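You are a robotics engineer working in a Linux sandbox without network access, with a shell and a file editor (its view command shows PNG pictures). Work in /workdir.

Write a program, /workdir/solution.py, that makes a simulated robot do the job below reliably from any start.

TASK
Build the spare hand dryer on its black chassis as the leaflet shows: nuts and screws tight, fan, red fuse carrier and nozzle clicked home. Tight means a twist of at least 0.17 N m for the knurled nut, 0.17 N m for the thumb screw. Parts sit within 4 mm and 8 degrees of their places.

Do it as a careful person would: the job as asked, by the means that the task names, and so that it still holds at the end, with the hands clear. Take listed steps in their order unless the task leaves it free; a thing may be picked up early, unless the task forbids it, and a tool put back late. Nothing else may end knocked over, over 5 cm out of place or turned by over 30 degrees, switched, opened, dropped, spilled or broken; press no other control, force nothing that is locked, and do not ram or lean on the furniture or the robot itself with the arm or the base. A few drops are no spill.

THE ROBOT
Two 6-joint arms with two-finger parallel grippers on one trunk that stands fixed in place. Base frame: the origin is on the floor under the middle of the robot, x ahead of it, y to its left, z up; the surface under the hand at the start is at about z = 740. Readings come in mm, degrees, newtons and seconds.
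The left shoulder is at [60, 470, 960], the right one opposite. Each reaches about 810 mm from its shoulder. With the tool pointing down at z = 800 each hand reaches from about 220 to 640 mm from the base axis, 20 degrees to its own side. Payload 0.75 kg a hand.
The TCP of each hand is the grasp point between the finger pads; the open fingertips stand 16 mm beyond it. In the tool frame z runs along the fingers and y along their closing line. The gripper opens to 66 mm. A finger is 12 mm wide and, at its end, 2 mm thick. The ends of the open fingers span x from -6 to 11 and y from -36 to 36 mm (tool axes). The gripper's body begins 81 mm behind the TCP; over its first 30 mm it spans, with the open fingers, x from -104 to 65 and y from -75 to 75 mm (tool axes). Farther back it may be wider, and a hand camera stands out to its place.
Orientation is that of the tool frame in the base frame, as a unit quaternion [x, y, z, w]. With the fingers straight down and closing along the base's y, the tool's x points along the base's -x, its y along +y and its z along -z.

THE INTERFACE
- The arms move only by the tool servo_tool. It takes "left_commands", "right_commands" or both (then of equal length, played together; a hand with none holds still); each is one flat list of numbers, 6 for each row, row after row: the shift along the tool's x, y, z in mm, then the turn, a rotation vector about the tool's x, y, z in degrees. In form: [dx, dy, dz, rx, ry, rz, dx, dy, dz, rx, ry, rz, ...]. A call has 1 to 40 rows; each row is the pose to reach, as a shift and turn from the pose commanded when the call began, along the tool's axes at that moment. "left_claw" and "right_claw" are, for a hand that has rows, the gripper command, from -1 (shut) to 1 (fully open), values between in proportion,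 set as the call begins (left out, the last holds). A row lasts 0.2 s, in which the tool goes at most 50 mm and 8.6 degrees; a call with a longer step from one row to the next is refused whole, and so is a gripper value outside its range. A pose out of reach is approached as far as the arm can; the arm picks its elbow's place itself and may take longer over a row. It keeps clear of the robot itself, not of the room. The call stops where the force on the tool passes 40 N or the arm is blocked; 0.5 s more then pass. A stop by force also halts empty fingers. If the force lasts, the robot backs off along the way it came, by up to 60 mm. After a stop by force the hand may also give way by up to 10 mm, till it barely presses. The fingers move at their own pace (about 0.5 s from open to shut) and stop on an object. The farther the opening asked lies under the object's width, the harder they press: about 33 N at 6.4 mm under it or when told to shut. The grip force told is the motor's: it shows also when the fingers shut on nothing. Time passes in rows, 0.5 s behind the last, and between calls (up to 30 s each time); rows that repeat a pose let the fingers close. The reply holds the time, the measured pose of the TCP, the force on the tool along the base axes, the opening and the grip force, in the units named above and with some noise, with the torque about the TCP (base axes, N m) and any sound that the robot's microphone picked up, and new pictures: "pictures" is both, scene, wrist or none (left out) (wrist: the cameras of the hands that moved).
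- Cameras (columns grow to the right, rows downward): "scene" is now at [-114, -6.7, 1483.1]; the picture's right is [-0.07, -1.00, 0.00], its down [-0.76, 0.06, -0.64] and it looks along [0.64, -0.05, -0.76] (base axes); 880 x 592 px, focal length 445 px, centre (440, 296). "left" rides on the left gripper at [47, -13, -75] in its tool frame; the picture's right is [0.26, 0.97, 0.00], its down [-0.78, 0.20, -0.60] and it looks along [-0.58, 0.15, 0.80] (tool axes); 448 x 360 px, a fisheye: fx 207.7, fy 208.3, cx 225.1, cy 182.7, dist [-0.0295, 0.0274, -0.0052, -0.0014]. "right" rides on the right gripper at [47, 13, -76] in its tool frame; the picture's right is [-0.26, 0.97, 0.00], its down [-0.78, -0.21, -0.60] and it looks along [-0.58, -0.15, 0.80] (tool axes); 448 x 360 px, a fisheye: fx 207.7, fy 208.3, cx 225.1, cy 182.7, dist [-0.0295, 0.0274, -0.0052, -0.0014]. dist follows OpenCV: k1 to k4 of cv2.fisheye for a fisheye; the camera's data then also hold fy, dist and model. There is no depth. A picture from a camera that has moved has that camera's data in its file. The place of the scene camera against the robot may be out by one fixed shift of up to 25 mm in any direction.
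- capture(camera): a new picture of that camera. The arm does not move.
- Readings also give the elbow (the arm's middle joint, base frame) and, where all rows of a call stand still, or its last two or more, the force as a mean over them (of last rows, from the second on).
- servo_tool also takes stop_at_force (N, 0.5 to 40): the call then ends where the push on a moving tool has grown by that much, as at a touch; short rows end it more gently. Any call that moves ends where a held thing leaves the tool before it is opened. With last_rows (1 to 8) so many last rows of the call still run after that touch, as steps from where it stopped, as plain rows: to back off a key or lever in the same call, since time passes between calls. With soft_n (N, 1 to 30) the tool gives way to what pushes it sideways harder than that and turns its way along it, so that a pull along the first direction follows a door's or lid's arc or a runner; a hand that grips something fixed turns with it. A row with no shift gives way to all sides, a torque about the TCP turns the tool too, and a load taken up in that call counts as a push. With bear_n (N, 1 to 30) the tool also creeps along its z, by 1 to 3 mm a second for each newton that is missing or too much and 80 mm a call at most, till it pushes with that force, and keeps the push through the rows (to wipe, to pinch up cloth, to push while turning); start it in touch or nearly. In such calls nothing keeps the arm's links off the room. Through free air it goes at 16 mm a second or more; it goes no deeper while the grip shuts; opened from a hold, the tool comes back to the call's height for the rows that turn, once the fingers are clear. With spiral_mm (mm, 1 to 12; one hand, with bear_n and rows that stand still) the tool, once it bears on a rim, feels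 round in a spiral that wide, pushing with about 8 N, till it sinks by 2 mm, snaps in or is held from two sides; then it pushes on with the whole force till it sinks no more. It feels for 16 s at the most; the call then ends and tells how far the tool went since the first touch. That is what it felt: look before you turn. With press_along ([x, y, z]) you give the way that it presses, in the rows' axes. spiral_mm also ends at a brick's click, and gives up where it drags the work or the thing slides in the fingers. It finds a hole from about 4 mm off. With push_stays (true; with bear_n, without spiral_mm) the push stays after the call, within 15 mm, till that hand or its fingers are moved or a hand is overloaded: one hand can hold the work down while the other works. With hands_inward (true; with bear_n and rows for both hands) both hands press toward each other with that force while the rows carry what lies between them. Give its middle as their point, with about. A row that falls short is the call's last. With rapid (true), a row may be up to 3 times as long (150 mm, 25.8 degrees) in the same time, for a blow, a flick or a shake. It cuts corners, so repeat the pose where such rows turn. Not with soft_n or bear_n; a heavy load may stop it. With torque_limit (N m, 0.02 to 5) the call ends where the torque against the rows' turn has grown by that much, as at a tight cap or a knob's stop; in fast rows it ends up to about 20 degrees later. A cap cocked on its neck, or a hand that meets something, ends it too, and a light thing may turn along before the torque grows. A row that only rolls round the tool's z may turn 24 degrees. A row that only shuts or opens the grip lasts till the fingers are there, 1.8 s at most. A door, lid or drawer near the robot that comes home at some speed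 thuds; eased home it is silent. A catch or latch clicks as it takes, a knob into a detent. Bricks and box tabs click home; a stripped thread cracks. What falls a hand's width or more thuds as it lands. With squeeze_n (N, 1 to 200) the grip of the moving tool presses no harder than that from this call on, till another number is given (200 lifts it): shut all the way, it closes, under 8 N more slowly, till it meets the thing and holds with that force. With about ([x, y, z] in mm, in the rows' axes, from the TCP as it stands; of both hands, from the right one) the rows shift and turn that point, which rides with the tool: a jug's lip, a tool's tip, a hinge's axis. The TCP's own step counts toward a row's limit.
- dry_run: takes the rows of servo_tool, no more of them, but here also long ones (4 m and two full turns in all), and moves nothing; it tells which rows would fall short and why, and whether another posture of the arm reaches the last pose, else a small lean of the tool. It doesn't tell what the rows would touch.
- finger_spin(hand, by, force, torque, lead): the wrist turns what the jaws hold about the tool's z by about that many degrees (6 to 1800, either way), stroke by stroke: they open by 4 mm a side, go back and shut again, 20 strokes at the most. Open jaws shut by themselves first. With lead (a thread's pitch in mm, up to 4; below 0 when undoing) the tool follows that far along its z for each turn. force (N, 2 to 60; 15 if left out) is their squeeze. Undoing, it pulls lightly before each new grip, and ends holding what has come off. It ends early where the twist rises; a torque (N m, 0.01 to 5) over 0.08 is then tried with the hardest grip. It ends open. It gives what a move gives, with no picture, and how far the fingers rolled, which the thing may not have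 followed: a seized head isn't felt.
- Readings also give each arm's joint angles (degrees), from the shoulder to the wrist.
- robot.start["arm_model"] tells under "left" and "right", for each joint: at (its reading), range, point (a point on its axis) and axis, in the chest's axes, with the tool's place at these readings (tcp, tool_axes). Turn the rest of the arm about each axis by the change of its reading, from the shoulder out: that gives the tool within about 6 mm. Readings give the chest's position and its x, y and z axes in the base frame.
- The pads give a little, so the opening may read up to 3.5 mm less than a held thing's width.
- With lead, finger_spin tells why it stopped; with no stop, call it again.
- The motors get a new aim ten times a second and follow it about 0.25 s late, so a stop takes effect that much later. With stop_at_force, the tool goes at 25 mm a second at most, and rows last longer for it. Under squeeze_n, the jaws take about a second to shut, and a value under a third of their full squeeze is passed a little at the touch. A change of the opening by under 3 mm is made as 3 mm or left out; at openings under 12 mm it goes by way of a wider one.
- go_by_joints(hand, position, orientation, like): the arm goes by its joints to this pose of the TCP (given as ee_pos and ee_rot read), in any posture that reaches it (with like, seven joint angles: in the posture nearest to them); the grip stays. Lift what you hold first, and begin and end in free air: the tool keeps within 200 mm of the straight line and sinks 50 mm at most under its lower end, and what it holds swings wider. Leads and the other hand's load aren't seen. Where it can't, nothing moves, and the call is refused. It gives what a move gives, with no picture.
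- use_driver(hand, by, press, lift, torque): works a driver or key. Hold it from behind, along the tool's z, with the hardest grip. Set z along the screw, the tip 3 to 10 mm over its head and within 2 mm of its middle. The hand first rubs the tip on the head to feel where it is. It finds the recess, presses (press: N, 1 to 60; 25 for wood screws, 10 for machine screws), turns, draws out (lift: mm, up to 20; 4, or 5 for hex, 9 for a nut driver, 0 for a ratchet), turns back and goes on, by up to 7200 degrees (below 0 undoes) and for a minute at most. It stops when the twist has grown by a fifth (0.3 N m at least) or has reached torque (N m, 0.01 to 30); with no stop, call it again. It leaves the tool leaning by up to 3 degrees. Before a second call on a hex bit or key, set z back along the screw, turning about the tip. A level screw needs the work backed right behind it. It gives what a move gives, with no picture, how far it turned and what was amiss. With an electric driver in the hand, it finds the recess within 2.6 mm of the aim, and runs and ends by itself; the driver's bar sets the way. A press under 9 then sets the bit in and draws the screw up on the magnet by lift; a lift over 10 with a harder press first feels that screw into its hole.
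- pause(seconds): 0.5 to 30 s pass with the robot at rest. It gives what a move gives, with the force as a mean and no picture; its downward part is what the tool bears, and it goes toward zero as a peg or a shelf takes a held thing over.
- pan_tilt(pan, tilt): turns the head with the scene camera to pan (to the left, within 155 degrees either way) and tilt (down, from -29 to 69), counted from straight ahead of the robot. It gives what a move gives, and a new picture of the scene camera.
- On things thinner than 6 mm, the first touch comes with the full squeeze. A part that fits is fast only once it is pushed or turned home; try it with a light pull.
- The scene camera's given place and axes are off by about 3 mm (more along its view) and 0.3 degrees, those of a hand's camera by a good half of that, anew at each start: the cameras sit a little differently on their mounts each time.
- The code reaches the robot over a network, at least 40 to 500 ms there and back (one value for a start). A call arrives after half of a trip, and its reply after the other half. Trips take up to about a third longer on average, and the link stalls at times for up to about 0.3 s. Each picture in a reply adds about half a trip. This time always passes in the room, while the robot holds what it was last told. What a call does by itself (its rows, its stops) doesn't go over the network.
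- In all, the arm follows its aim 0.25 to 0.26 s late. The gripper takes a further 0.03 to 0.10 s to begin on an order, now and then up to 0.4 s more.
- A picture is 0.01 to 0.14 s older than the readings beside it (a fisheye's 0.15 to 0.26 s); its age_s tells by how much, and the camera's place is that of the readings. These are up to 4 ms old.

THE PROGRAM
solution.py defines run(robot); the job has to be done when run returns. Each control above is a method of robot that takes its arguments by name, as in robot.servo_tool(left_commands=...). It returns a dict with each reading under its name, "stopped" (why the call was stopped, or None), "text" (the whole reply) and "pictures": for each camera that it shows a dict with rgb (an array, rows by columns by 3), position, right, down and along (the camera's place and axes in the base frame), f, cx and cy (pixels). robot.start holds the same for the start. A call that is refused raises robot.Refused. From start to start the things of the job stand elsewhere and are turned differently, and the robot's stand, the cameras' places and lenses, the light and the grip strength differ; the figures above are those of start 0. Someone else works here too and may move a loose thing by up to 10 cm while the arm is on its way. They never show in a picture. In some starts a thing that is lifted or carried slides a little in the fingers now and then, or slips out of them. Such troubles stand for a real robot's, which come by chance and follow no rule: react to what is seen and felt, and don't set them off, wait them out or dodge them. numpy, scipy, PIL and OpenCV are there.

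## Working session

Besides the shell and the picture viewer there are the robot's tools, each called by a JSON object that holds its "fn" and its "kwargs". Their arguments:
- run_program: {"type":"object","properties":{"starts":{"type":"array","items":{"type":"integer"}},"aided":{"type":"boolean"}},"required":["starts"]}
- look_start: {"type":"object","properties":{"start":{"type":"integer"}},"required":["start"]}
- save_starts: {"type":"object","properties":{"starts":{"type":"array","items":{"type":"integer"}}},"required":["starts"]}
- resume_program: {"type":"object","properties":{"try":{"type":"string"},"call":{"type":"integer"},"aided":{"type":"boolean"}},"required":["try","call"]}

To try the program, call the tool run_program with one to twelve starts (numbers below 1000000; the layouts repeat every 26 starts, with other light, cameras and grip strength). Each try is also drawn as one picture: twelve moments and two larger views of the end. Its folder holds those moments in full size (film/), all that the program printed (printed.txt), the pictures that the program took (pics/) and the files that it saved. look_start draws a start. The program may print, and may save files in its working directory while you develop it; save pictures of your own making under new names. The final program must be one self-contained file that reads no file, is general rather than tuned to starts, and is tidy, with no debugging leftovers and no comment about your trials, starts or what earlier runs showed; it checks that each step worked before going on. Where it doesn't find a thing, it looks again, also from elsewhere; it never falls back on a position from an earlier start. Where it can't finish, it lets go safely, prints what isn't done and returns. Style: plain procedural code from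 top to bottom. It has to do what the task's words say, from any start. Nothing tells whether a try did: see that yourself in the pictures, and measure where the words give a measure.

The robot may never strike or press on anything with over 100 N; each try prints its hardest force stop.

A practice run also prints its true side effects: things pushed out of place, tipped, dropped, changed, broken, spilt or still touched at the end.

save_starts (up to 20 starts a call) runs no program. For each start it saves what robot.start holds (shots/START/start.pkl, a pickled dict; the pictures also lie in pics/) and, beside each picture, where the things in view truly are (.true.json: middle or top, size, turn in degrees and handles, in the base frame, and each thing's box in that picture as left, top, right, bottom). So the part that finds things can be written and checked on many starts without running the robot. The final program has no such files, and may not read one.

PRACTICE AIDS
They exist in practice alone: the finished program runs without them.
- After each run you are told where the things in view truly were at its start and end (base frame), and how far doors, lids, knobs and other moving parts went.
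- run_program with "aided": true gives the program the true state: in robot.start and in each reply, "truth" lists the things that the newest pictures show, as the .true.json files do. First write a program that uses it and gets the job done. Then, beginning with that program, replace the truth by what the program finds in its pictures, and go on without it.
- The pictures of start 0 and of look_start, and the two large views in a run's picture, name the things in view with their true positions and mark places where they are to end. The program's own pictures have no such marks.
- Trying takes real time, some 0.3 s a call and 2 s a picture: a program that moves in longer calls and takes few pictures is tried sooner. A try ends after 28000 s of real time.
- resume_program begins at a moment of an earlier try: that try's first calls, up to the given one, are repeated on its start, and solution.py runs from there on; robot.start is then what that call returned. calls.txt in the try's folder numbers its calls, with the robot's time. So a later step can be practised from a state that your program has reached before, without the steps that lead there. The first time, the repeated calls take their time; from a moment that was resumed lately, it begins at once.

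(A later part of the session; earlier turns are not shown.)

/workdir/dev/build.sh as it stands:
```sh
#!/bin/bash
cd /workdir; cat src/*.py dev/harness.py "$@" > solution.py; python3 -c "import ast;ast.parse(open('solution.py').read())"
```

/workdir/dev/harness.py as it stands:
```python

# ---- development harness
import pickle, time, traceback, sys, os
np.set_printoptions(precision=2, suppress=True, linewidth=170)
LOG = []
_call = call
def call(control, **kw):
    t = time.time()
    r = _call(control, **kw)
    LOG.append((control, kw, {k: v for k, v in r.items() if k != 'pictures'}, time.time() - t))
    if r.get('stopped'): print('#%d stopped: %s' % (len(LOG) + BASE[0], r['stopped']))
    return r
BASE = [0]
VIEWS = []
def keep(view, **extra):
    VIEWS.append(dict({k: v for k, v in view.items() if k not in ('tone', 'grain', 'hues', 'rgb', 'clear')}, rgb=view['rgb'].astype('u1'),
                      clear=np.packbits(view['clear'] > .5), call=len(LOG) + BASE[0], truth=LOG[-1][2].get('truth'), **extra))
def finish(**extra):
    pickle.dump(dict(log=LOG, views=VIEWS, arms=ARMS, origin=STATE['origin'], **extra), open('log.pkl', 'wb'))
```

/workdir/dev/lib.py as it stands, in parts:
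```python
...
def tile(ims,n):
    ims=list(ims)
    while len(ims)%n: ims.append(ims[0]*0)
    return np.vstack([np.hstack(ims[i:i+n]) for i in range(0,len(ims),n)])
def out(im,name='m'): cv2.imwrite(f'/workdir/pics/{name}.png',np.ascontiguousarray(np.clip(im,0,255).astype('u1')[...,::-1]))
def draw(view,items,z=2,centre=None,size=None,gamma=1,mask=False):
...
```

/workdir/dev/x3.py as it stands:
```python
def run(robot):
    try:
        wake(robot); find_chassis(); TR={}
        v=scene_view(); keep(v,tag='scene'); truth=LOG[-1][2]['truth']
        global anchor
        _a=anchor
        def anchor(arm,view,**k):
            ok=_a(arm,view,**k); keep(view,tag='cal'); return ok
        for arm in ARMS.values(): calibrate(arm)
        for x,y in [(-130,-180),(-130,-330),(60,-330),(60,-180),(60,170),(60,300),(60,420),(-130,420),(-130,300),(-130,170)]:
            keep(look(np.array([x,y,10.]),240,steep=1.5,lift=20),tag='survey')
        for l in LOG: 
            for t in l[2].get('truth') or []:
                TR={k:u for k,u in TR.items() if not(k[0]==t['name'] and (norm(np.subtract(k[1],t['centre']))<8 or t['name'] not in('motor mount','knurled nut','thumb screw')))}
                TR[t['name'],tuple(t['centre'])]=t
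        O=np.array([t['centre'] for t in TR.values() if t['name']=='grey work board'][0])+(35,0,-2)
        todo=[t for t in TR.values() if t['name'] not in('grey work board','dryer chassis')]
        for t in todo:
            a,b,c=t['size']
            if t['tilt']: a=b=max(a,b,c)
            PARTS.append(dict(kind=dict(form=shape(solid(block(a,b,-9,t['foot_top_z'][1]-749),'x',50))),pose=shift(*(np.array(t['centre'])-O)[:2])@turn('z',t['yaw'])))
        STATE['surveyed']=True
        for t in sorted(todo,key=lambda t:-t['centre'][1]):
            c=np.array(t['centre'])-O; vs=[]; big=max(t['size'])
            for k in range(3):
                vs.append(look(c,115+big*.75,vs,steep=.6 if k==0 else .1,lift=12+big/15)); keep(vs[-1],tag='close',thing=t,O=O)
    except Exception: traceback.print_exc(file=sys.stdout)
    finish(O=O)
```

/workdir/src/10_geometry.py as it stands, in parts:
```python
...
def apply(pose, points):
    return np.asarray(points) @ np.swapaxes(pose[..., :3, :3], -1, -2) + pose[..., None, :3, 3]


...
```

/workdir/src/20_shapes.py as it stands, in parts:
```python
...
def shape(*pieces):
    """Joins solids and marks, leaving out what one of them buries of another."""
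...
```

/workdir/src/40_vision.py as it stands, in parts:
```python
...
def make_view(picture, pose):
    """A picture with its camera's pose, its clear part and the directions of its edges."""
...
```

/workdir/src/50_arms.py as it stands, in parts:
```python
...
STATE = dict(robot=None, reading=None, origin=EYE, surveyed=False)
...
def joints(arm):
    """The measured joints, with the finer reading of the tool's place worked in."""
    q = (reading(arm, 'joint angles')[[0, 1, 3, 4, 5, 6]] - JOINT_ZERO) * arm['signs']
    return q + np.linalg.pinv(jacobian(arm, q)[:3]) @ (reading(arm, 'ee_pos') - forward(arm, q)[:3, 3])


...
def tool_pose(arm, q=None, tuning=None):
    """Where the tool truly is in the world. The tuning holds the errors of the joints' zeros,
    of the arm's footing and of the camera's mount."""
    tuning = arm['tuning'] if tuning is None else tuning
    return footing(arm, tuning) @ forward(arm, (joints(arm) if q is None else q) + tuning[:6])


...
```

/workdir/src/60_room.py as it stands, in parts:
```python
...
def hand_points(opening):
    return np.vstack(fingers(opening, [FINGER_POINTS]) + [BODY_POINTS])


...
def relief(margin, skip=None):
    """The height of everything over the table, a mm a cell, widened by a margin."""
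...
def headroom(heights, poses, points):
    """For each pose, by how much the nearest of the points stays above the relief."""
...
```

{"fn": "run_program", "kwargs": {"starts": [0,3,4,8,16,23], "aided": true}}

```text
start 0: the program ran to its end; ended at 196 s after 64 calls; force stops 0; side effects: none; picture: runs/014_start0/film.png
truly, at the start (base frame, mm): motor middle [508.0, 186.0, 774.0], turned -6.0 degrees; dryer cover middle [547.0, -397.0, 802.0], turned -13.0 degrees; heater cassette middle [395.0, 118.0, 777.0], turned -90.0 degrees; sensor board middle [463.0, 356.0, 746.0], turned 15.0 degrees; air filter middle [317.0, 250.0, 777.0], turned -29.0 degrees; capacitor middle [500.0, 246.0, 775.0], turned -152.0 degrees; motor mount middle [328.0, -167.0, 755.0], turned -133.0 degrees; motor mount middle [337.0, 8.0, 755.0], turned 116.0 degrees; fan wheel middle [575.0, 94.0, 758.0], turned 167.0 degrees; fuse carrier middle [646.0, 109.0, 756.0], turned 141.0 degrees; nozzle middle [360.0, -375.0, 762.0], turned -90.0 degrees; knurled nut middle [627.0, 201.0, 756.0], turned -52.0 degrees; thumb screw middle [348.0, -59.0, 760.0], turned -27.0 degrees; knurled nut middle [497.0, 47.0, 756.0], turned -100.0 degrees; thumb screw middle [360.0, -283.0, 764.0], turned 90.0 degrees; grey work board middle [485.0, -70.0, 751.0], turned -90.0 degrees
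truly, at the end (base frame, mm): motor middle [508.0, 186.0, 774.0], turned -6.0 degrees; dryer cover middle [547.0, -397.0, 802.0], turned -13.0 degrees; heater cassette middle [395.0, 118.0, 777.0], turned -90.0 degrees; sensor board middle [463.0, 356.0, 746.0], turned 15.0 degrees; air filter middle [317.0, 250.0, 777.0], turned -29.0 degrees; capacitor middle [500.0, 246.0, 775.0], turned -152.0 degrees; motor mount middle [328.0, -167.0, 755.0], turned -133.0 degrees; motor mount middle [337.0, 8.0, 755.0], turned 116.0 degrees; fan wheel middle [575.0, 94.0, 758.0], turned 167.0 degrees; fuse carrier middle [646.0, 109.0, 756.0], turned 141.0 degrees; nozzle middle [360.0, -375.0, 762.0], turned -90.0 degrees; knurled nut middle [627.0, 201.0, 756.0], turned -52.0 degrees; thumb screw middle [348.0, -59.0, 760.0], turned -27.0 degrees; knurled nut middle [497.0, 47.0, 756.0], turned -100.0 degrees; thumb screw middle [360.0, -283.0, 764.0], turned 90.0 degrees; grey work board middle [485.0, -70.0, 751.0], turned -90.0 degrees
Traceback (most recent call last):
  File "solution.py", line 895, in run
    a,b,c=t['size']
          ~^^^^^^^^
KeyError: 'size'

start 3: the program ran to its end; ended at 152 s after 62 calls; force stops 0; side effects: none; picture: runs/014_start3/film.png
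truly, at the start (base frame, mm): motor middle [617.0, 384.0, 771.0], turned 92.0 degrees; dryer cover middle [480.0, -215.0, 802.0], turned -90.0 degrees; heater cassette middle [454.0, 391.0, 777.0], turned -67.0 degrees; sensor board middle [515.0, 292.0, 776.0], turned 151.0 degrees; air filter middle [423.0, 278.0, 777.0], turned -78.0 degrees; capacitor middle [523.0, 368.0, 775.0], turned 107.0 degrees; motor mount middle [253.0, -65.0, 750.0], turned -91.0 degrees; motor mount middle [531.0, 236.0, 755.0], turned -95.0 degrees; fan wheel middle [475.0, 173.0, 758.0], turned 0.0 degrees; fuse carrier middle [609.0, 80.0, 755.0], turned -47.0 degrees; nozzle middle [334.0, -305.0, 762.0], turned 88.0 degrees; knurled nut middle [250.0, 326.0, 751.0], turned -86.0 degrees; thumb screw middle [279.0, 171.0, 760.0], turned -176.0 degrees; knurled nut middle [313.0, 412.0, 756.0], turned 170.0 degrees; thumb screw middle [312.0, -242.0, 760.0], turned -129.0 degrees; grey work board middle [435.0, 30.0, 751.0], turned -90.0 degrees
truly, at the end (base frame, mm): motor middle [617.0, 384.0, 771.0], turned 92.0 degrees; dryer cover middle [480.0, -215.0, 802.0], turned -90.0 degrees; heater cassette middle [454.0, 391.0, 777.0], turned -67.0 degrees; sensor board middle [515.0, 292.0, 776.0], turned 151.0 degrees; air filter middle [423.0, 278.0, 777.0], turned -78.0 degrees; motor mount middle [253.0, -65.0, 750.0], turned -91.0 degrees; motor mount middle [531.0, 236.0, 755.0], turned -95.0 degrees; fan wheel middle [475.0, 173.0, 758.0], turned 0.0 degrees; fuse carrier middle [609.0, 80.0, 755.0], turned -47.0 degrees; nozzle middle [334.0, -305.0, 762.0], turned 88.0 degrees; knurled nut middle [250.0, 326.0, 751.0], turned -86.0 degrees; thumb screw middle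 [279.0, 171.0, 760.0], turned -176.0 degrees; knurled nut middle [313.0, 412.0, 756.0], turned 170.0 degrees; thumb screw middle [312.0, -242.0, 760.0], turned -129.0 degrees; grey work board middle [435.0, 30.0, 751.0], turned -90.0 degrees; dryer chassis middle [470.0, 30.0, 795.0], turned -90.0 degrees
Traceback (most recent call last):
  File "solution.py", line 895, in run
    a,b,c=t['size']
          ~^^^^^^^^
KeyError: 'size'

start 4: the program ran to its end; ended at 150 s after 60 calls; force stops 0; side effects: none; picture: runs/014_start4/film.png
truly, at the start (base frame, mm): motor middle [644.0, 375.0, 774.0], turned 94.0 degrees; dryer cover middle [547.0, -279.0, 802.0], turned 86.0 degrees; heater cassette middle [537.0, 249.0, 777.0], turned -4.0 degrees; sensor board middle [356.0, 325.0, 776.0], turned -45.0 degrees; air filter middle [387.0, 216.0, 777.0], turned 31.0 degrees; capacitor middle [358.0, 463.0, 752.0], turned 178.0 degrees; motor mount middle [441.0, -85.0, 755.0], turned 171.0 degrees; motor mount middle [635.0, 198.0, 755.0], turned 107.0 degrees; fan wheel middle [519.0, 426.0, 757.0], turned 141.0 degrees; fuse carrier middle [431.0, 250.0, 756.0], turned 83.0 degrees; nozzle middle [345.0, -296.0, 762.0], turned 87.0 degrees; knurled nut middle [329.0, 232.0, 756.0], turned 104.0 degrees; thumb screw middle [392.0, -35.0, 760.0], turned 89.0 degrees; knurled nut middle [306.0, 59.0, 752.0], turned 163.0 degrees; thumb screw middle [369.0, -219.0, 761.0], turned -180.0 degrees; grey work board middle [485.0, 30.0, 751.0], turned -90.0 degrees
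truly, at the end (base frame, mm): motor middle [644.0, 375.0, 774.0], turned 94.0 degrees; dryer cover middle [547.0, -279.0, 802.0], turned 86.0 degrees; heater cassette middle [537.0, 249.0, 777.0], turned -4.0 degrees; sensor board middle [356.0, 325.0, 776.0], turned -45.0 degrees; air filter middle [387.0, 216.0, 777.0], turned 31.0 degrees; capacitor middle [358.0, 463.0, 752.0], turned 178.0 degrees; motor mount middle [441.0, -85.0, 755.0], turned 171.0 degrees; motor mount middle [635.0, 198.0, 755.0], turned 107.0 degrees; fan wheel middle [519.0, 426.0, 757.0], turned 141.0 degrees; fuse carrier middle [431.0, 250.0, 756.0], turned 83.0 degrees; nozzle middle [345.0, -296.0, 762.0], turned 87.0 degrees; knurled nut middle [329.0, 232.0, 756.0], turned 104.0 degrees; thumb screw middle [392.0, -35.0, 760.0], turned 89.0 degrees; knurled nut middle [306.0, 59.0, 752.0], turned 163.0 degrees; thumb screw middle [369.0, -219.0, 761.0], turned -180.0 degrees; grey work board middle [485.0, 30.0, 751.0], turned -90.0 degrees
Traceback (most recent call last):
  File "solution.py", line 895, in run
    a,b,c=t['size']
          ~^^^^^^^^
KeyError: 'size'

start 8: the program ran to its end; ended at 162 s after 62 calls; force stops 0; side effects: none; picture: runs/014_start8/film.png
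truly, at the start (base frame, mm): motor middle [450.0, 9.0, 774.0], turned -111.0 degrees; dryer cover middle [533.0, -453.0, 802.0], turned -83.0 degrees; heater cassette middle [348.0, -60.0, 777.0], turned 126.0 degrees; sensor board middle [514.0, 142.0, 776.0], turned -33.0 degrees; air filter middle [450.0, 194.0, 777.0], turned 163.0 degrees; capacitor middle [365.0, 247.0, 752.0], turned -179.0 degrees; motor mount middle [306.0, 149.0, 750.0], turned -106.0 degrees; motor mount middle [329.0, -259.0, 755.0], turned 163.0 degrees; fan wheel middle [623.0, 108.0, 758.0], turned 165.0 degrees; fuse carrier middle [524.0, 1.0, 756.0], turned 84.0 degrees; nozzle middle [366.0, -453.0, 762.0], turned 27.0 degrees; knurled nut middle [594.0, 235.0, 751.0], turned -180.0 degrees; thumb screw middle [513.0, -286.0, 760.0], turned 144.0 degrees; knurled nut middle [410.0, 123.0, 756.0], turned -135.0 degrees; thumb screw middle [360.0, -383.0, 764.0], turned 90.0 degrees; grey work board middle [485.0, -170.0, 751.0], turned -90.0 degrees
truly, at the end (base frame, mm): motor middle [450.0, 9.0, 774.0], turned -111.0 degrees; dryer cover middle [533.0, -453.0, 802.0], turned -83.0 degrees; heater cassette middle [348.0, -60.0, 777.0], turned 126.0 degrees; sensor board middle [514.0, 142.0, 776.0], turned -33.0 degrees; air filter middle [450.0, 194.0, 777.0], turned 163.0 degrees; capacitor middle [365.0, 247.0, 752.0], turned -179.0 degrees; motor mount middle [306.0, 149.0, 750.0], turned -106.0 degrees; motor mount middle [329.0, -259.0, 755.0], turned 163.0 degrees; fan wheel middle [623.0, 108.0, 758.0], turned 165.0 degrees; fuse carrier middle [524.0, 1.0, 756.0], turned 84.0 degrees; nozzle middle [366.0, -453.0, 762.0], turned 27.0 degrees; knurled nut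 middle [594.0, 235.0, 751.0], turned -180.0 degrees; thumb screw middle [513.0, -286.0, 760.0], turned 144.0 degrees; knurled nut middle [410.0, 123.0, 756.0], turned -135.0 degrees; thumb screw middle [360.0, -383.0, 764.0], turned 90.0 degrees; grey work board middle [485.0, -170.0, 751.0], turned -90.0 degrees
Traceback (most recent call last):
  File "solution.py", line 895, in run
    a,b,c=t['size']
          ~^^^^^^^^
KeyError: 'size'

start 16: the program ran to its end; ended at 182 s after 64 calls; force stops 0; side effects: none; picture: runs/014_start16/film.png
truly, at the start (base frame, mm): motor middle [492.0, 127.0, 774.0], turned -40.0 degrees; dryer cover middle [456.0, -442.0, 802.0], turned 7.0 degrees; heater cassette middle [465.0, 312.0, 750.0], turned -3.0 degrees; sensor board middle [485.0, 28.0, 776.0], turned -6.0 degrees; air filter middle [270.0, 23.0, 777.0], turned -4.0 degrees; capacitor middle [588.0, 232.0, 775.0], turned 15.0 degrees; motor mount middle [295.0, 242.0, 755.0], turned -40.0 degrees; motor mount middle [566.0, 38.0, 755.0], turned -17.0 degrees; fan wheel middle [287.0, -132.0, 758.0], turned -29.0 degrees; fuse carrier middle [379.0, 84.0, 756.0], turned 29.0 degrees; nozzle middle [310.0, -425.0, 762.0], turned -90.0 degrees; knurled nut middle [312.0, -59.0, 756.0], turned -95.0 degrees; thumb screw middle [327.0, -209.0, 760.0], turned -77.0 degrees; knurled nut middle [385.0, 223.0, 756.0], turned 132.0 degrees; thumb screw middle [310.0, -333.0, 764.0], turned 90.0 degrees; grey work board middle [435.0, -120.0, 751.0], turned -90.0 degrees
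truly, at the end (base frame, mm): motor middle [492.0, 127.0, 774.0], turned -40.0 degrees; dryer cover middle [456.0, -442.0, 802.0], turned 7.0 degrees; heater cassette middle [465.0, 312.0, 750.0], turned -3.0 degrees; sensor board middle [485.0, 28.0, 776.0], turned -6.0 degrees; air filter middle [270.0, 23.0, 777.0], turned -4.0 degrees; motor mount middle [295.0, 242.0, 755.0], turned -40.0 degrees; motor mount middle [566.0, 38.0, 755.0], turned -17.0 degrees; fan wheel middle [287.0, -132.0, 758.0], turned -29.0 degrees; fuse carrier middle [379.0, 84.0, 756.0], turned 29.0 degrees; nozzle middle [310.0, -425.0, 762.0], turned -90.0 degrees; knurled nut middle [312.0, -59.0, 756.0], turned -95.0 degrees; thumb screw middle [327.0, -209.0, 760.0], turned -77.0 degrees; knurled nut middle [385.0, 223.0, 756.0], turned 132.0 degrees; thumb screw middle [310.0, -333.0, 764.0], turned 90.0 degrees; grey work board middle [435.0, -120.0, 751.0], turned -90.0 degrees; dryer chassis middle [470.0, -120.0, 795.0], turned -90.0 degrees
Traceback (most recent call last):
  File "solution.py", line 895, in run
    a,b,c=t['size']
          ~^^^^^^^^
KeyError: 'size'

start 23: the program ran to its end; ended at 177 s after 64 calls; force stops 0; side effects: none; picture: runs/014_start23/film.png
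truly, at the start (base frame, mm): motor middle [647.0, 228.0, 774.0], turned 124.0 degrees; dryer cover middle [537.0, -392.0, 802.0], turned 103.0 degrees; heater cassette middle [542.0, 311.0, 777.0], turned -92.0 degrees; sensor board middle [362.0, -13.0, 776.0], turned -137.0 degrees; air filter middle [478.0, 69.0, 777.0], turned -70.0 degrees; capacitor middle [561.0, 213.0, 775.0], turned 112.0 degrees; motor mount middle [373.0, 277.0, 755.0], turned -107.0 degrees; motor mount middle [403.0, 136.0, 755.0], turned -15.0 degrees; fan wheel middle [465.0, 238.0, 758.0], turned -91.0 degrees; fuse carrier middle [320.0, -77.0, 756.0], turned -88.0 degrees; nozzle middle [360.0, -375.0, 762.0], turned -90.0 degrees; knurled nut middle [330.0, 297.0, 756.0], turned -63.0 degrees; thumb screw middle [369.0, -431.0, 760.0], turned -91.0 degrees; knurled nut middle [454.0, 327.0, 753.0], turned -8.0 degrees; thumb screw middle [395.0, -296.0, 761.0], turned -89.0 degrees; grey work board middle [485.0, -70.0, 751.0], turned -90.0 degrees
truly, at the end (base frame, mm): motor middle [647.0, 228.0, 774.0], turned 124.0 degrees; dryer cover middle [537.0, -392.0, 802.0], turned 103.0 degrees; heater cassette middle [542.0, 311.0, 777.0], turned -92.0 degrees; sensor board middle [362.0, -13.0, 776.0], turned -137.0 degrees; air filter middle [478.0, 69.0, 777.0], turned -70.0 degrees; capacitor middle [561.0, 213.0, 775.0], turned 112.0 degrees; motor mount middle [373.0, 277.0, 755.0], turned -107.0 degrees; motor mount middle [403.0, 136.0, 755.0], turned -15.0 degrees; fan wheel middle [465.0, 238.0, 758.0], turned -91.0 degrees; fuse carrier middle [320.0, -77.0, 756.0], turned -88.0 degrees; nozzle middle [360.0, -375.0, 762.0], turned -90.0 degrees; knurled nut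 middle [330.0, 297.0, 756.0], turned -63.0 degrees; thumb screw middle [369.0, -431.0, 760.0], turned -91.0 degrees; knurled nut middle [454.0, 327.0, 753.0], turned -8.0 degrees; thumb screw middle [395.0, -296.0, 761.0], turned -89.0 degrees; grey work board middle [485.0, -70.0, 751.0], turned -90.0 degrees
Traceback (most recent call last):
  File "solution.py", line 895, in run
    a,b,c=t['size']
          ~^^^^^^^^
KeyError: 'size'
```

```bash
cd /workdir; ls runs; du -sh runs
```

```text
002_start1
004_start0
005_start0
006_start0
007_start0
008_start0
009_start0
010_start0
010_start19
010_start6
011_start0
011_start19
012_start0
013_start0
014_start0
014_start16
014_start23
014_start3
014_start4
014_start8
360M	runs
```

```bash
cd /workdir; cat > /tmp/a.py <<'E'
exec(open('/workdir/dev/lib.py').read())
L=pickle.load(open('runs/014_start0/log.pkl','rb'))
s=set()
for l in L['log']:
    for t in l[2].get('truth') or []:
        k=json.dumps({a:b for a,b in t.items() if a!='box'})
        if ('size' not in t or t['name']=='dryer chassis') and k not in s: s.add(k); print(k)
E
python3 /tmp/a.py; sed -i "s/todo=\[t for t in TR.values() if t\['name'\] not in/todo=[t for t in TR.values() if 'size' in t and t['name'] not in/" dev/x3.py; dev/build.sh dev/x3.py
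```

```text
{"name": "dryer chassis", "centre": [520.0, -70.0, 795.0], "size": [171.0, 201.0, 92.0], "yaw": -90.0, "tilt": 0, "foot_top_z": [749.0, 841.0]}
{"name": "towel", "centre": [747.0, -443.0, 764.0], "corners": [[671.0, -541.0, 769.0], [813.0, -509.0, 743.0], [850.0, -402.0, 743.0], [733.0, -350.0, 745.0]], "top_z": 834.0, "own_corners": [[850.0, -402.0, 743.0], [813.0, -509.0, 743.0], [671.0, -541.0, 769.0], [760.0, -343.0, 745.0]], "lies_open": 0.24}
```

{"fn": "run_program", "kwargs": {"starts": [0], "aided": true}}

```text
start 0: the program ran to its end; ended at 440 s after 155 calls; force stops 0; side effects: none; picture: runs/015_start0/film.png
truly, at the start (base frame, mm): motor middle [508.0, 186.0, 774.0], turned -6.0 degrees; dryer cover middle [547.0, -397.0, 802.0], turned -13.0 degrees; heater cassette middle [395.0, 118.0, 777.0], turned -90.0 degrees; sensor board middle [463.0, 356.0, 746.0], turned 15.0 degrees; air filter middle [317.0, 250.0, 777.0], turned -29.0 degrees; capacitor middle [500.0, 246.0, 775.0], turned -152.0 degrees; motor mount middle [328.0, -167.0, 755.0], turned -133.0 degrees; motor mount middle [337.0, 8.0, 755.0], turned 116.0 degrees; fan wheel middle [575.0, 94.0, 758.0], turned 167.0 degrees; fuse carrier middle [646.0, 109.0, 756.0], turned 141.0 degrees; nozzle middle [360.0, -375.0, 762.0], turned -90.0 degrees; knurled nut middle [627.0, 201.0, 756.0], turned -52.0 degrees; thumb screw middle [348.0, -59.0, 760.0], turned -27.0 degrees; knurled nut middle [497.0, 47.0, 756.0], turned -100.0 degrees; thumb screw middle [360.0, -283.0, 764.0], turned 90.0 degrees; grey work board middle [485.0, -70.0, 751.0], turned -90.0 degrees
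truly, at the end (base frame, mm): motor middle [508.0, 186.0, 774.0], turned -6.0 degrees; dryer cover middle [547.0, -397.0, 802.0], turned -13.0 degrees; heater cassette middle [395.0, 118.0, 777.0], turned -90.0 degrees; sensor board middle [463.0, 356.0, 746.0], turned 15.0 degrees; air filter middle [317.0, 250.0, 777.0], turned -29.0 degrees; capacitor middle [500.0, 246.0, 775.0], turned -152.0 degrees; motor mount middle [328.0, -167.0, 755.0], turned -133.0 degrees; motor mount middle [337.0, 8.0, 755.0], turned 116.0 degrees; fan wheel middle [575.0, 94.0, 758.0], turned 167.0 degrees; fuse carrier middle [646.0, 109.0, 756.0], turned 141.0 degrees; nozzle middle [360.0, -375.0, 762.0], turned -90.0 degrees; knurled nut middle [627.0, 201.0, 756.0], turned -52.0 degrees; thumb screw middle [348.0, -59.0, 760.0], turned -27.0 degrees; knurled nut middle [497.0, 47.0, 756.0], turned -100.0 degrees; thumb screw middle [360.0, -283.0, 764.0], turned 90.0 degrees; towel middle [747.0, -443.0, 764.0], its own corners [[850.0, -402.0, 743.0], [813.0, -509.0, 743.0], [671.0, -541.0, 769.0], [760.0, -343.0, 745.0]], 24% lying open
```

{"fn": "run_program", "kwargs": {"starts": [3,4,8,16,23], "aided": true}}

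```text
start 3: the program ran to its end; ended at 311 s after 130 calls; force stops 0; side effects: none; picture: runs/016_start3/film.png
truly, at the start (base frame, mm): motor middle [617.0, 384.0, 771.0], turned 92.0 degrees; dryer cover middle [480.0, -215.0, 802.0], turned -90.0 degrees; heater cassette middle [454.0, 391.0, 777.0], turned -67.0 degrees; sensor board middle [515.0, 292.0, 776.0], turned 151.0 degrees; air filter middle [423.0, 278.0, 777.0], turned -78.0 degrees; capacitor middle [523.0, 368.0, 775.0], turned 107.0 degrees; motor mount middle [253.0, -65.0, 750.0], turned -91.0 degrees; motor mount middle [531.0, 236.0, 755.0], turned -95.0 degrees; fan wheel middle [475.0, 173.0, 758.0], turned 0.0 degrees; fuse carrier middle [609.0, 80.0, 755.0], turned -47.0 degrees; nozzle middle [334.0, -305.0, 762.0], turned 88.0 degrees; knurled nut middle [250.0, 326.0, 751.0], turned -86.0 degrees; thumb screw middle [279.0, 171.0, 760.0], turned -176.0 degrees; knurled nut middle [313.0, 412.0, 756.0], turned 170.0 degrees; thumb screw middle [312.0, -242.0, 760.0], turned -129.0 degrees; grey work board middle [435.0, 30.0, 751.0], turned -90.0 degrees
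truly, at the end (base frame, mm): motor middle [617.0, 384.0, 771.0], turned 92.0 degrees; dryer cover middle [480.0, -215.0, 802.0], turned -90.0 degrees; heater cassette middle [454.0, 391.0, 777.0], turned -67.0 degrees; sensor board middle [515.0, 292.0, 776.0], turned 151.0 degrees; air filter middle [423.0, 278.0, 777.0], turned -78.0 degrees; capacitor middle [523.0, 368.0, 775.0], turned 107.0 degrees; motor mount middle [253.0, -65.0, 750.0], turned -91.0 degrees; motor mount middle [531.0, 236.0, 755.0], turned -95.0 degrees; fan wheel middle [475.0, 173.0, 758.0], turned 0.0 degrees; fuse carrier middle [609.0, 80.0, 755.0], turned -47.0 degrees; nozzle middle [334.0, -305.0, 762.0], turned 88.0 degrees; knurled nut middle [250.0, 326.0, 751.0], turned -86.0 degrees; thumb screw middle [279.0, 171.0, 760.0], turned -176.0 degrees; knurled nut middle [313.0, 412.0, 756.0], turned 170.0 degrees; thumb screw middle [312.0, -242.0, 760.0], turned -129.0 degrees; dryer chassis middle [425.0, 15.0, 795.0], turned -83.0 degrees
#130 stopped: stopped in row 9 (left hand): the arm was blocked (hand on something outside); the commanded pose is now the measured one
Traceback (most recent call last):
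  File "solution.py", line 902, in run
    vs.append(look(c,115+big*.75,vs,steep=.6 if k==0 else .1,lift=12+big/15)); keep(vs[-1],tag='close',thing=t,O=O)
              ~~~~^^^^^^^^^^^^^^^^^^^^^^^^^^^^^^^^^^^^^^^^^^^^^^^^^^^^^^^^^^
  File "solution.py", line 783, in look
    travel(arm, q)
    ~~~~~~^^^^^^^^
  File "solution.py", line 672, in travel
    raise Trouble('the arm was stopped on its way: ' + reply['stopped'])
<run_path>.Trouble: the arm was stopped on its way: stopped in row 9 (left hand): the arm was blocked (hand on something outside); the commanded pose is now the measured one

start 4: the program ran to its end; ended at 396 s after 153 calls; force stops 0; side effects: none; picture: runs/016_start4/film.png
truly, at the start (base frame, mm): motor middle [644.0, 375.0, 774.0], turned 94.0 degrees; dryer cover middle [547.0, -279.0, 802.0], turned 86.0 degrees; heater cassette middle [537.0, 249.0, 777.0], turned -4.0 degrees; sensor board middle [356.0, 325.0, 776.0], turned -45.0 degrees; air filter middle [387.0, 216.0, 777.0], turned 31.0 degrees; capacitor middle [358.0, 463.0, 752.0], turned 178.0 degrees; motor mount middle [441.0, -85.0, 755.0], turned 171.0 degrees; motor mount middle [635.0, 198.0, 755.0], turned 107.0 degrees; fan wheel middle [519.0, 426.0, 757.0], turned 141.0 degrees; fuse carrier middle [431.0, 250.0, 756.0], turned 83.0 degrees; nozzle middle [345.0, -296.0, 762.0], turned 87.0 degrees; knurled nut middle [329.0, 232.0, 756.0], turned 104.0 degrees; thumb screw middle [392.0, -35.0, 760.0], turned 89.0 degrees; knurled nut middle [306.0, 59.0, 752.0], turned 163.0 degrees; thumb screw middle [369.0, -219.0, 761.0], turned -180.0 degrees; grey work board middle [485.0, 30.0, 751.0], turned -90.0 degrees
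truly, at the end (base frame, mm): motor middle [644.0, 375.0, 774.0], turned 94.0 degrees; dryer cover middle [547.0, -279.0, 802.0], turned 86.0 degrees; heater cassette middle [537.0, 249.0, 777.0], turned -4.0 degrees; sensor board middle [356.0, 325.0, 776.0], turned -45.0 degrees; air filter middle [387.0, 216.0, 777.0], turned 31.0 degrees; capacitor middle [358.0, 463.0, 752.0], turned 178.0 degrees; motor mount middle [441.0, -85.0, 755.0], turned 171.0 degrees; motor mount middle [635.0, 198.0, 755.0], turned 107.0 degrees; fan wheel middle [519.0, 426.0, 757.0], turned 141.0 degrees; fuse carrier middle [431.0, 250.0, 756.0], turned 83.0 degrees; nozzle middle [345.0, -296.0, 762.0], turned 87.0 degrees; knurled nut middle [329.0, 232.0, 756.0], turned 104.0 degrees; thumb screw middle [392.0, -35.0, 760.0], turned 89.0 degrees; knurled nut middle [306.0, 59.0, 752.0], turned 163.0 degrees; thumb screw middle [369.0, -219.0, 761.0], turned -180.0 degrees; grey work board middle [485.0, 30.0, 751.0], turned -90.0 degrees

start 8: the program ran to its end; ended at 392 s after 153 calls; force stops 0; side effects: none; picture: runs/016_start8/film.png
truly, at the start (base frame, mm): motor middle [450.0, 9.0, 774.0], turned -111.0 degrees; dryer cover middle [533.0, -453.0, 802.0], turned -83.0 degrees; heater cassette middle [348.0, -60.0, 777.0], turned 126.0 degrees; sensor board middle [514.0, 142.0, 776.0], turned -33.0 degrees; air filter middle [450.0, 194.0, 777.0], turned 163.0 degrees; capacitor middle [365.0, 247.0, 752.0], turned -179.0 degrees; motor mount middle [306.0, 149.0, 750.0], turned -106.0 degrees; motor mount middle [329.0, -259.0, 755.0], turned 163.0 degrees; fan wheel middle [623.0, 108.0, 758.0], turned 165.0 degrees; fuse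 carrier middle [524.0, 1.0, 756.0], turned 84.0 degrees; nozzle middle [366.0, -453.0, 762.0], turned 27.0 degrees; knurled nut middle [594.0, 235.0, 751.0], turned -180.0 degrees; thumb screw middle [513.0, -286.0, 760.0], turned 144.0 degrees; knurled nut middle [410.0, 123.0, 756.0], turned -135.0 degrees; thumb screw middle [360.0, -383.0, 764.0], turned 90.0 degrees; grey work board middle [485.0, -170.0, 751.0], turned -90.0 degrees
truly, at the end (base frame, mm): motor middle [450.0, 9.0, 774.0], turned -111.0 degrees; dryer cover middle [533.0, -453.0, 802.0], turned -83.0 degrees; heater cassette middle [348.0, -60.0, 777.0], turned 126.0 degrees; sensor board middle [514.0, 142.0, 776.0], turned -33.0 degrees; air filter middle [450.0, 194.0, 777.0], turned 163.0 degrees; capacitor middle [365.0, 247.0, 752.0], turned -179.0 degrees; motor mount middle [306.0, 149.0, 750.0], turned -106.0 degrees; motor mount middle [329.0, -259.0, 755.0], turned 163.0 degrees; fan wheel middle [623.0, 108.0, 758.0], turned 165.0 degrees; fuse carrier middle [524.0, 1.0, 756.0], turned 84.0 degrees; nozzle middle [366.0, -453.0, 762.0], turned 27.0 degrees; knurled nut middle [594.0, 235.0, 751.0], turned -180.0 degrees; thumb screw middle [513.0, -286.0, 760.0], turned 144.0 degrees; knurled nut middle [410.0, 123.0, 756.0], turned -135.0 degrees; thumb screw middle [360.0, -383.0, 764.0], turned 90.0 degrees; grey work board middle [485.0, -170.0, 751.0], turned -90.0 degrees

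start 16: the program ran to its end; ended at 437 s after 166 calls; force stops 0; side effects: none; picture: runs/016_start16/film.png
truly, at the start (base frame, mm): motor middle [492.0, 127.0, 774.0], turned -40.0 degrees; dryer cover middle [456.0, -442.0, 802.0], turned 7.0 degrees; heater cassette middle [465.0, 312.0, 750.0], turned -3.0 degrees; sensor board middle [485.0, 28.0, 776.0], turned -6.0 degrees; air filter middle [270.0, 23.0, 777.0], turned -4.0 degrees; capacitor middle [588.0, 232.0, 775.0], turned 15.0 degrees; motor mount middle [295.0, 242.0, 755.0], turned -40.0 degrees; motor mount middle [566.0, 38.0, 755.0], turned -17.0 degrees; fan wheel middle [287.0, -132.0, 758.0], turned -29.0 degrees; fuse carrier middle [379.0, 84.0, 756.0], turned 29.0 degrees; nozzle middle [310.0, -425.0, 762.0], turned -90.0 degrees; knurled nut middle [312.0, -59.0, 756.0], turned -95.0 degrees; thumb screw middle [327.0, -209.0, 760.0], turned -77.0 degrees; knurled nut middle [385.0, 223.0, 756.0], turned 132.0 degrees; thumb screw middle [310.0, -333.0, 764.0], turned 90.0 degrees; grey work board middle [435.0, -120.0, 751.0], turned -90.0 degrees
truly, at the end (base frame, mm): motor middle [492.0, 127.0, 774.0], turned -40.0 degrees; dryer cover middle [456.0, -442.0, 802.0], turned 7.0 degrees; heater cassette middle [465.0, 312.0, 750.0], turned -3.0 degrees; sensor board middle [485.0, 28.0, 776.0], turned -6.0 degrees; air filter middle [270.0, 23.0, 777.0], turned -4.0 degrees; capacitor middle [588.0, 232.0, 775.0], turned 15.0 degrees; motor mount middle [295.0, 242.0, 755.0], turned -40.0 degrees; motor mount middle [566.0, 38.0, 755.0], turned -17.0 degrees; fan wheel middle [287.0, -132.0, 758.0], turned -29.0 degrees; fuse carrier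 middle [379.0, 84.0, 756.0], turned 29.0 degrees; nozzle middle [310.0, -425.0, 762.0], turned -90.0 degrees; knurled nut middle [312.0, -59.0, 756.0], turned -95.0 degrees; thumb screw middle [327.0, -209.0, 760.0], turned -77.0 degrees; knurled nut middle [385.0, 223.0, 756.0], turned 132.0 degrees; thumb screw middle [310.0, -333.0, 764.0], turned 90.0 degrees; grey work board middle [435.0, -120.0, 751.0], turned -90.0 degrees

start 23: the program ran to its end; ended at 413 s after 155 calls; force stops 0; side effects: none; picture: runs/016_start23/film.png
truly, at the start (base frame, mm): motor middle [647.0, 228.0, 774.0], turned 124.0 degrees; dryer cover middle [537.0, -392.0, 802.0], turned 103.0 degrees; heater cassette middle [542.0, 311.0, 777.0], turned -92.0 degrees; sensor board middle [362.0, -13.0, 776.0], turned -137.0 degrees; air filter middle [478.0, 69.0, 777.0], turned -70.0 degrees; capacitor middle [561.0, 213.0, 775.0], turned 112.0 degrees; motor mount middle [373.0, 277.0, 755.0], turned -107.0 degrees; motor mount middle [403.0, 136.0, 755.0], turned -15.0 degrees; fan wheel middle [465.0, 238.0, 758.0], turned -91.0 degrees; fuse carrier middle [320.0, -77.0, 756.0], turned -88.0 degrees; nozzle middle [360.0, -375.0, 762.0], turned -90.0 degrees; knurled nut middle [330.0, 297.0, 756.0], turned -63.0 degrees; thumb screw middle [369.0, -431.0, 760.0], turned -91.0 degrees; knurled nut middle [454.0, 327.0, 753.0], turned -8.0 degrees; thumb screw middle [395.0, -296.0, 761.0], turned -89.0 degrees; grey work board middle [485.0, -70.0, 751.0], turned -90.0 degrees
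truly, at the end (base frame, mm): motor middle [647.0, 228.0, 774.0], turned 124.0 degrees; dryer cover middle [537.0, -392.0, 802.0], turned 103.0 degrees; heater cassette middle [542.0, 311.0, 777.0], turned -92.0 degrees; sensor board middle [362.0, -13.0, 776.0], turned -137.0 degrees; air filter middle [478.0, 69.0, 777.0], turned -70.0 degrees; capacitor middle [561.0, 213.0, 775.0], turned 112.0 degrees; motor mount middle [373.0, 277.0, 755.0], turned -107.0 degrees; motor mount middle [403.0, 136.0, 755.0], turned -15.0 degrees; fan wheel middle [465.0, 238.0, 758.0], turned -91.0 degrees; fuse carrier middle [320.0, -77.0, 756.0], turned -88.0 degrees; nozzle middle [360.0, -375.0, 762.0], turned -90.0 degrees; knurled nut middle [330.0, 297.0, 756.0], turned -63.0 degrees; thumb screw middle [369.0, -431.0, 760.0], turned -91.0 degrees; knurled nut middle [454.0, 327.0, 753.0], turned -8.0 degrees; thumb screw middle [395.0, -296.0, 761.0], turned -89.0 degrees; towel middle [747.0, -443.0, 764.0], its own corners [[850.0, -402.0, 743.0], [813.0, -509.0, 743.0], [671.0, -541.0, 769.0], [760.0, -343.0, 745.0]], 24% lying open
```

```bash
cd /workdir; cat >> dev/lib.py <<'E'
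def revive(v):
    h,w=v['rgb'].shape[:2]
    pic=dict(rgb=v['rgb'],f=v['focal'][0],fy=v['focal'][1],cx=v['centre'][0]+.5,cy=v['centre'][1]+.5)
    if v['lens'] is not None: pic.update(model='fisheye',dist=v['lens'][:-1][::-1])
    n=make_view(pic,v['pose']); n.update({k:x for k,x in v.items() if k not in('rgb','clear')}); n['clear']=np.unpackbits(v['clear'])[:h*w].reshape(h,w).astype('f4'); return n
def load(run):
    L=pickle.load(open(glob.glob(f'/workdir/runs/{run}*/log.pkl')[0] if not os.path.exists(f'/workdir/runs/{run}/log.pkl') else f'/workdir/runs/{run}/log.pkl','rb')); return L
def raw(v): return dict(v,rgb=v['rgb'].astype('f4'))
E
cat > /tmp/a.py <<'E'
exec(open('/workdir/dev/lib.py').read())
V=[v for r in sorted(glob.glob('runs/01[56]_*')) for v in load(r[5:])['views'] if v['tag']=='close']
def sheet(names,n,size,z): return [draw(raw(v),[],z,np.array(v['thing']['centre'])-v['O'],size) for v in V if v['thing']['name'] in names][:n]
out(tile(sheet(['fuse carrier'],18,(300,270),3.6)+sheet(['sensor board'],18,(300,270),2.2),6))
E
python3 /tmp/a.py
```

```text
(no output)
```

View /workdir/pics/m.png

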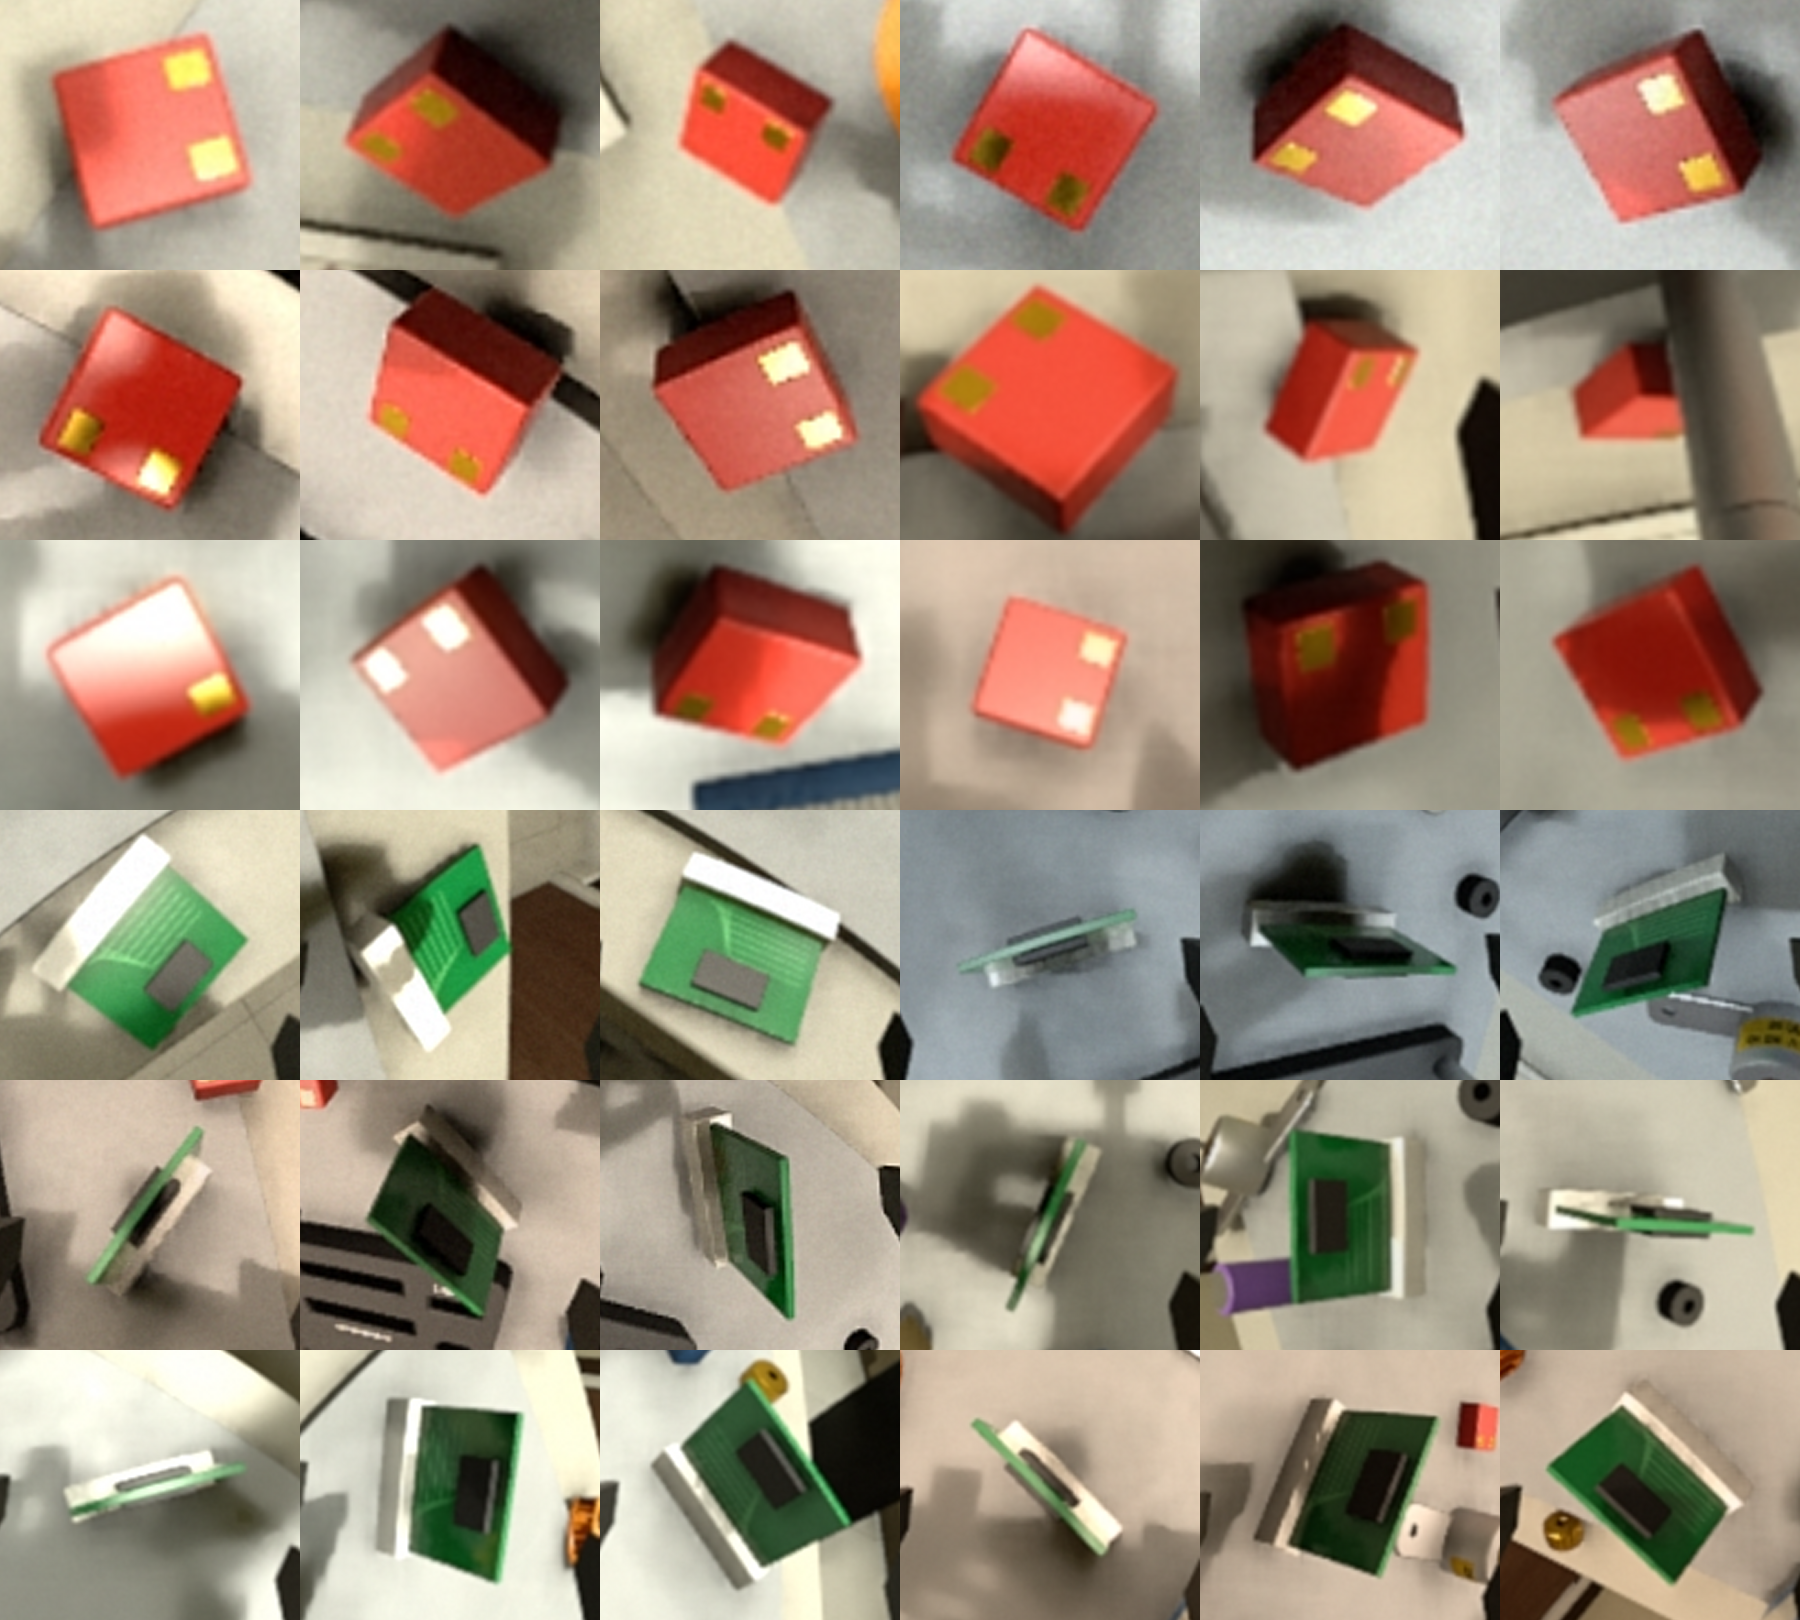

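```bash
cd /workdir; cat > /tmp/a.py <<'E'
exec(open('/workdir/dev/lib.py').read())
L=load('016_start3'); STATE.update(origin=L['origin'],surveyed=True); a=L['arms']['left']
print(L['origin'][:3,3],a['tuning'])
H=relief(14); P=hand_points(66)
for i in range(122,130):
    n,kw,r,t=L['log'][i]; STATE['reading']=r; T=tool_pose(a); W=apply(T,P); d=np.hypot(W[:,0]-86,W[:,1]-69)+np.maximum(W[:,2]-92,0); k=d.argmin()
    print(i+1,len(kw.get('left_commands',[]))//6,joints(a).round(),T[:3,3].round(),T[:3,2],headroom(H,T[None],P),'post',d[k].round(),P[k].round(),r['left_wrist_force'])
fs=sorted(glob.glob('runs/016_start3/film/*')); print(fs[-3:])
out(np.hstack([cv2.resize(cv2.imread(f)[...,::-1],(880,592)) for f in fs[-2:]]))
E
python3 /tmp/a.py
```

```text
[474.88  36.28 743.7 ] [ 1.22  0.39  0.04 -3.34  0.35  0.45  5.17  7.53 -7.8  -0.01 -0.37  0.05  0.02 -0.01  0.51  0.03 -0.   -0.01]
123 40 [-41. -19.  34.  17.  47. 151.] [128.  34.  59.] [ 0.47 -0.17 -0.86] [17.07] post 21.0 [-28. -40. -50.] [3.0, -2.1, 3.8]
124 2 [-41. -18.  36.  17.  47. 151.] [117.  43.  28.] [ 0.43 -0.14 -0.89] [1.82] post 24.0 [  3. -32. -77.] [8.3, -7.3, 7.7]
125 1 [-41. -18.  36.  17.  47. 151.] [117.  43.  28.] [ 0.43 -0.14 -0.89] [1.83] post 24.0 [  3. -32. -77.] [7.9, -6.9, 7.5]
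126 14 [-28. -28.  53. -20.  44. 107.] [115. 113.  47.] [ 0.21 -0.41 -0.89] [17.77] post 50.0 [-19.  38. -26.] [2.7, -1.7, 3.4]
127 1 [-28. -28.  53. -20.  44. 107.] [115. 113.  46.] [ 0.21 -0.41 -0.89] [17.46] post 50.0 [-19.  38. -26.] [2.5, -1.1, 2.8]
128 21 [-43. -29.  49.  20.  46. -17.] [85. 47. 78.] [ 0.44 -0.12 -0.89] [-26.4] post 17.0 [  6.  37. -12.] [2.1, -0.8, 4.3]
129 1 [-43. -29.  49.  20.  46. -17.] [85. 48. 77.] [ 0.44 -0.12 -0.89] [-26.69] post 17.0 [  6.  37. -12.] [2.4, -2.1, 3.2]
130 15 [-45. -34.  51.  11.  51. -53.] [ 49.  30. 108.] [ 0.34 -0.18 -0.92] [43.72] post 33.0 [-4. 37.  9.] [-5.8, 4.2, 1.1]
['runs/016_start3/film/09_222s.png', 'runs/016_start3/film/10_265s.png', 'runs/016_start3/film/11_311s.png']
```

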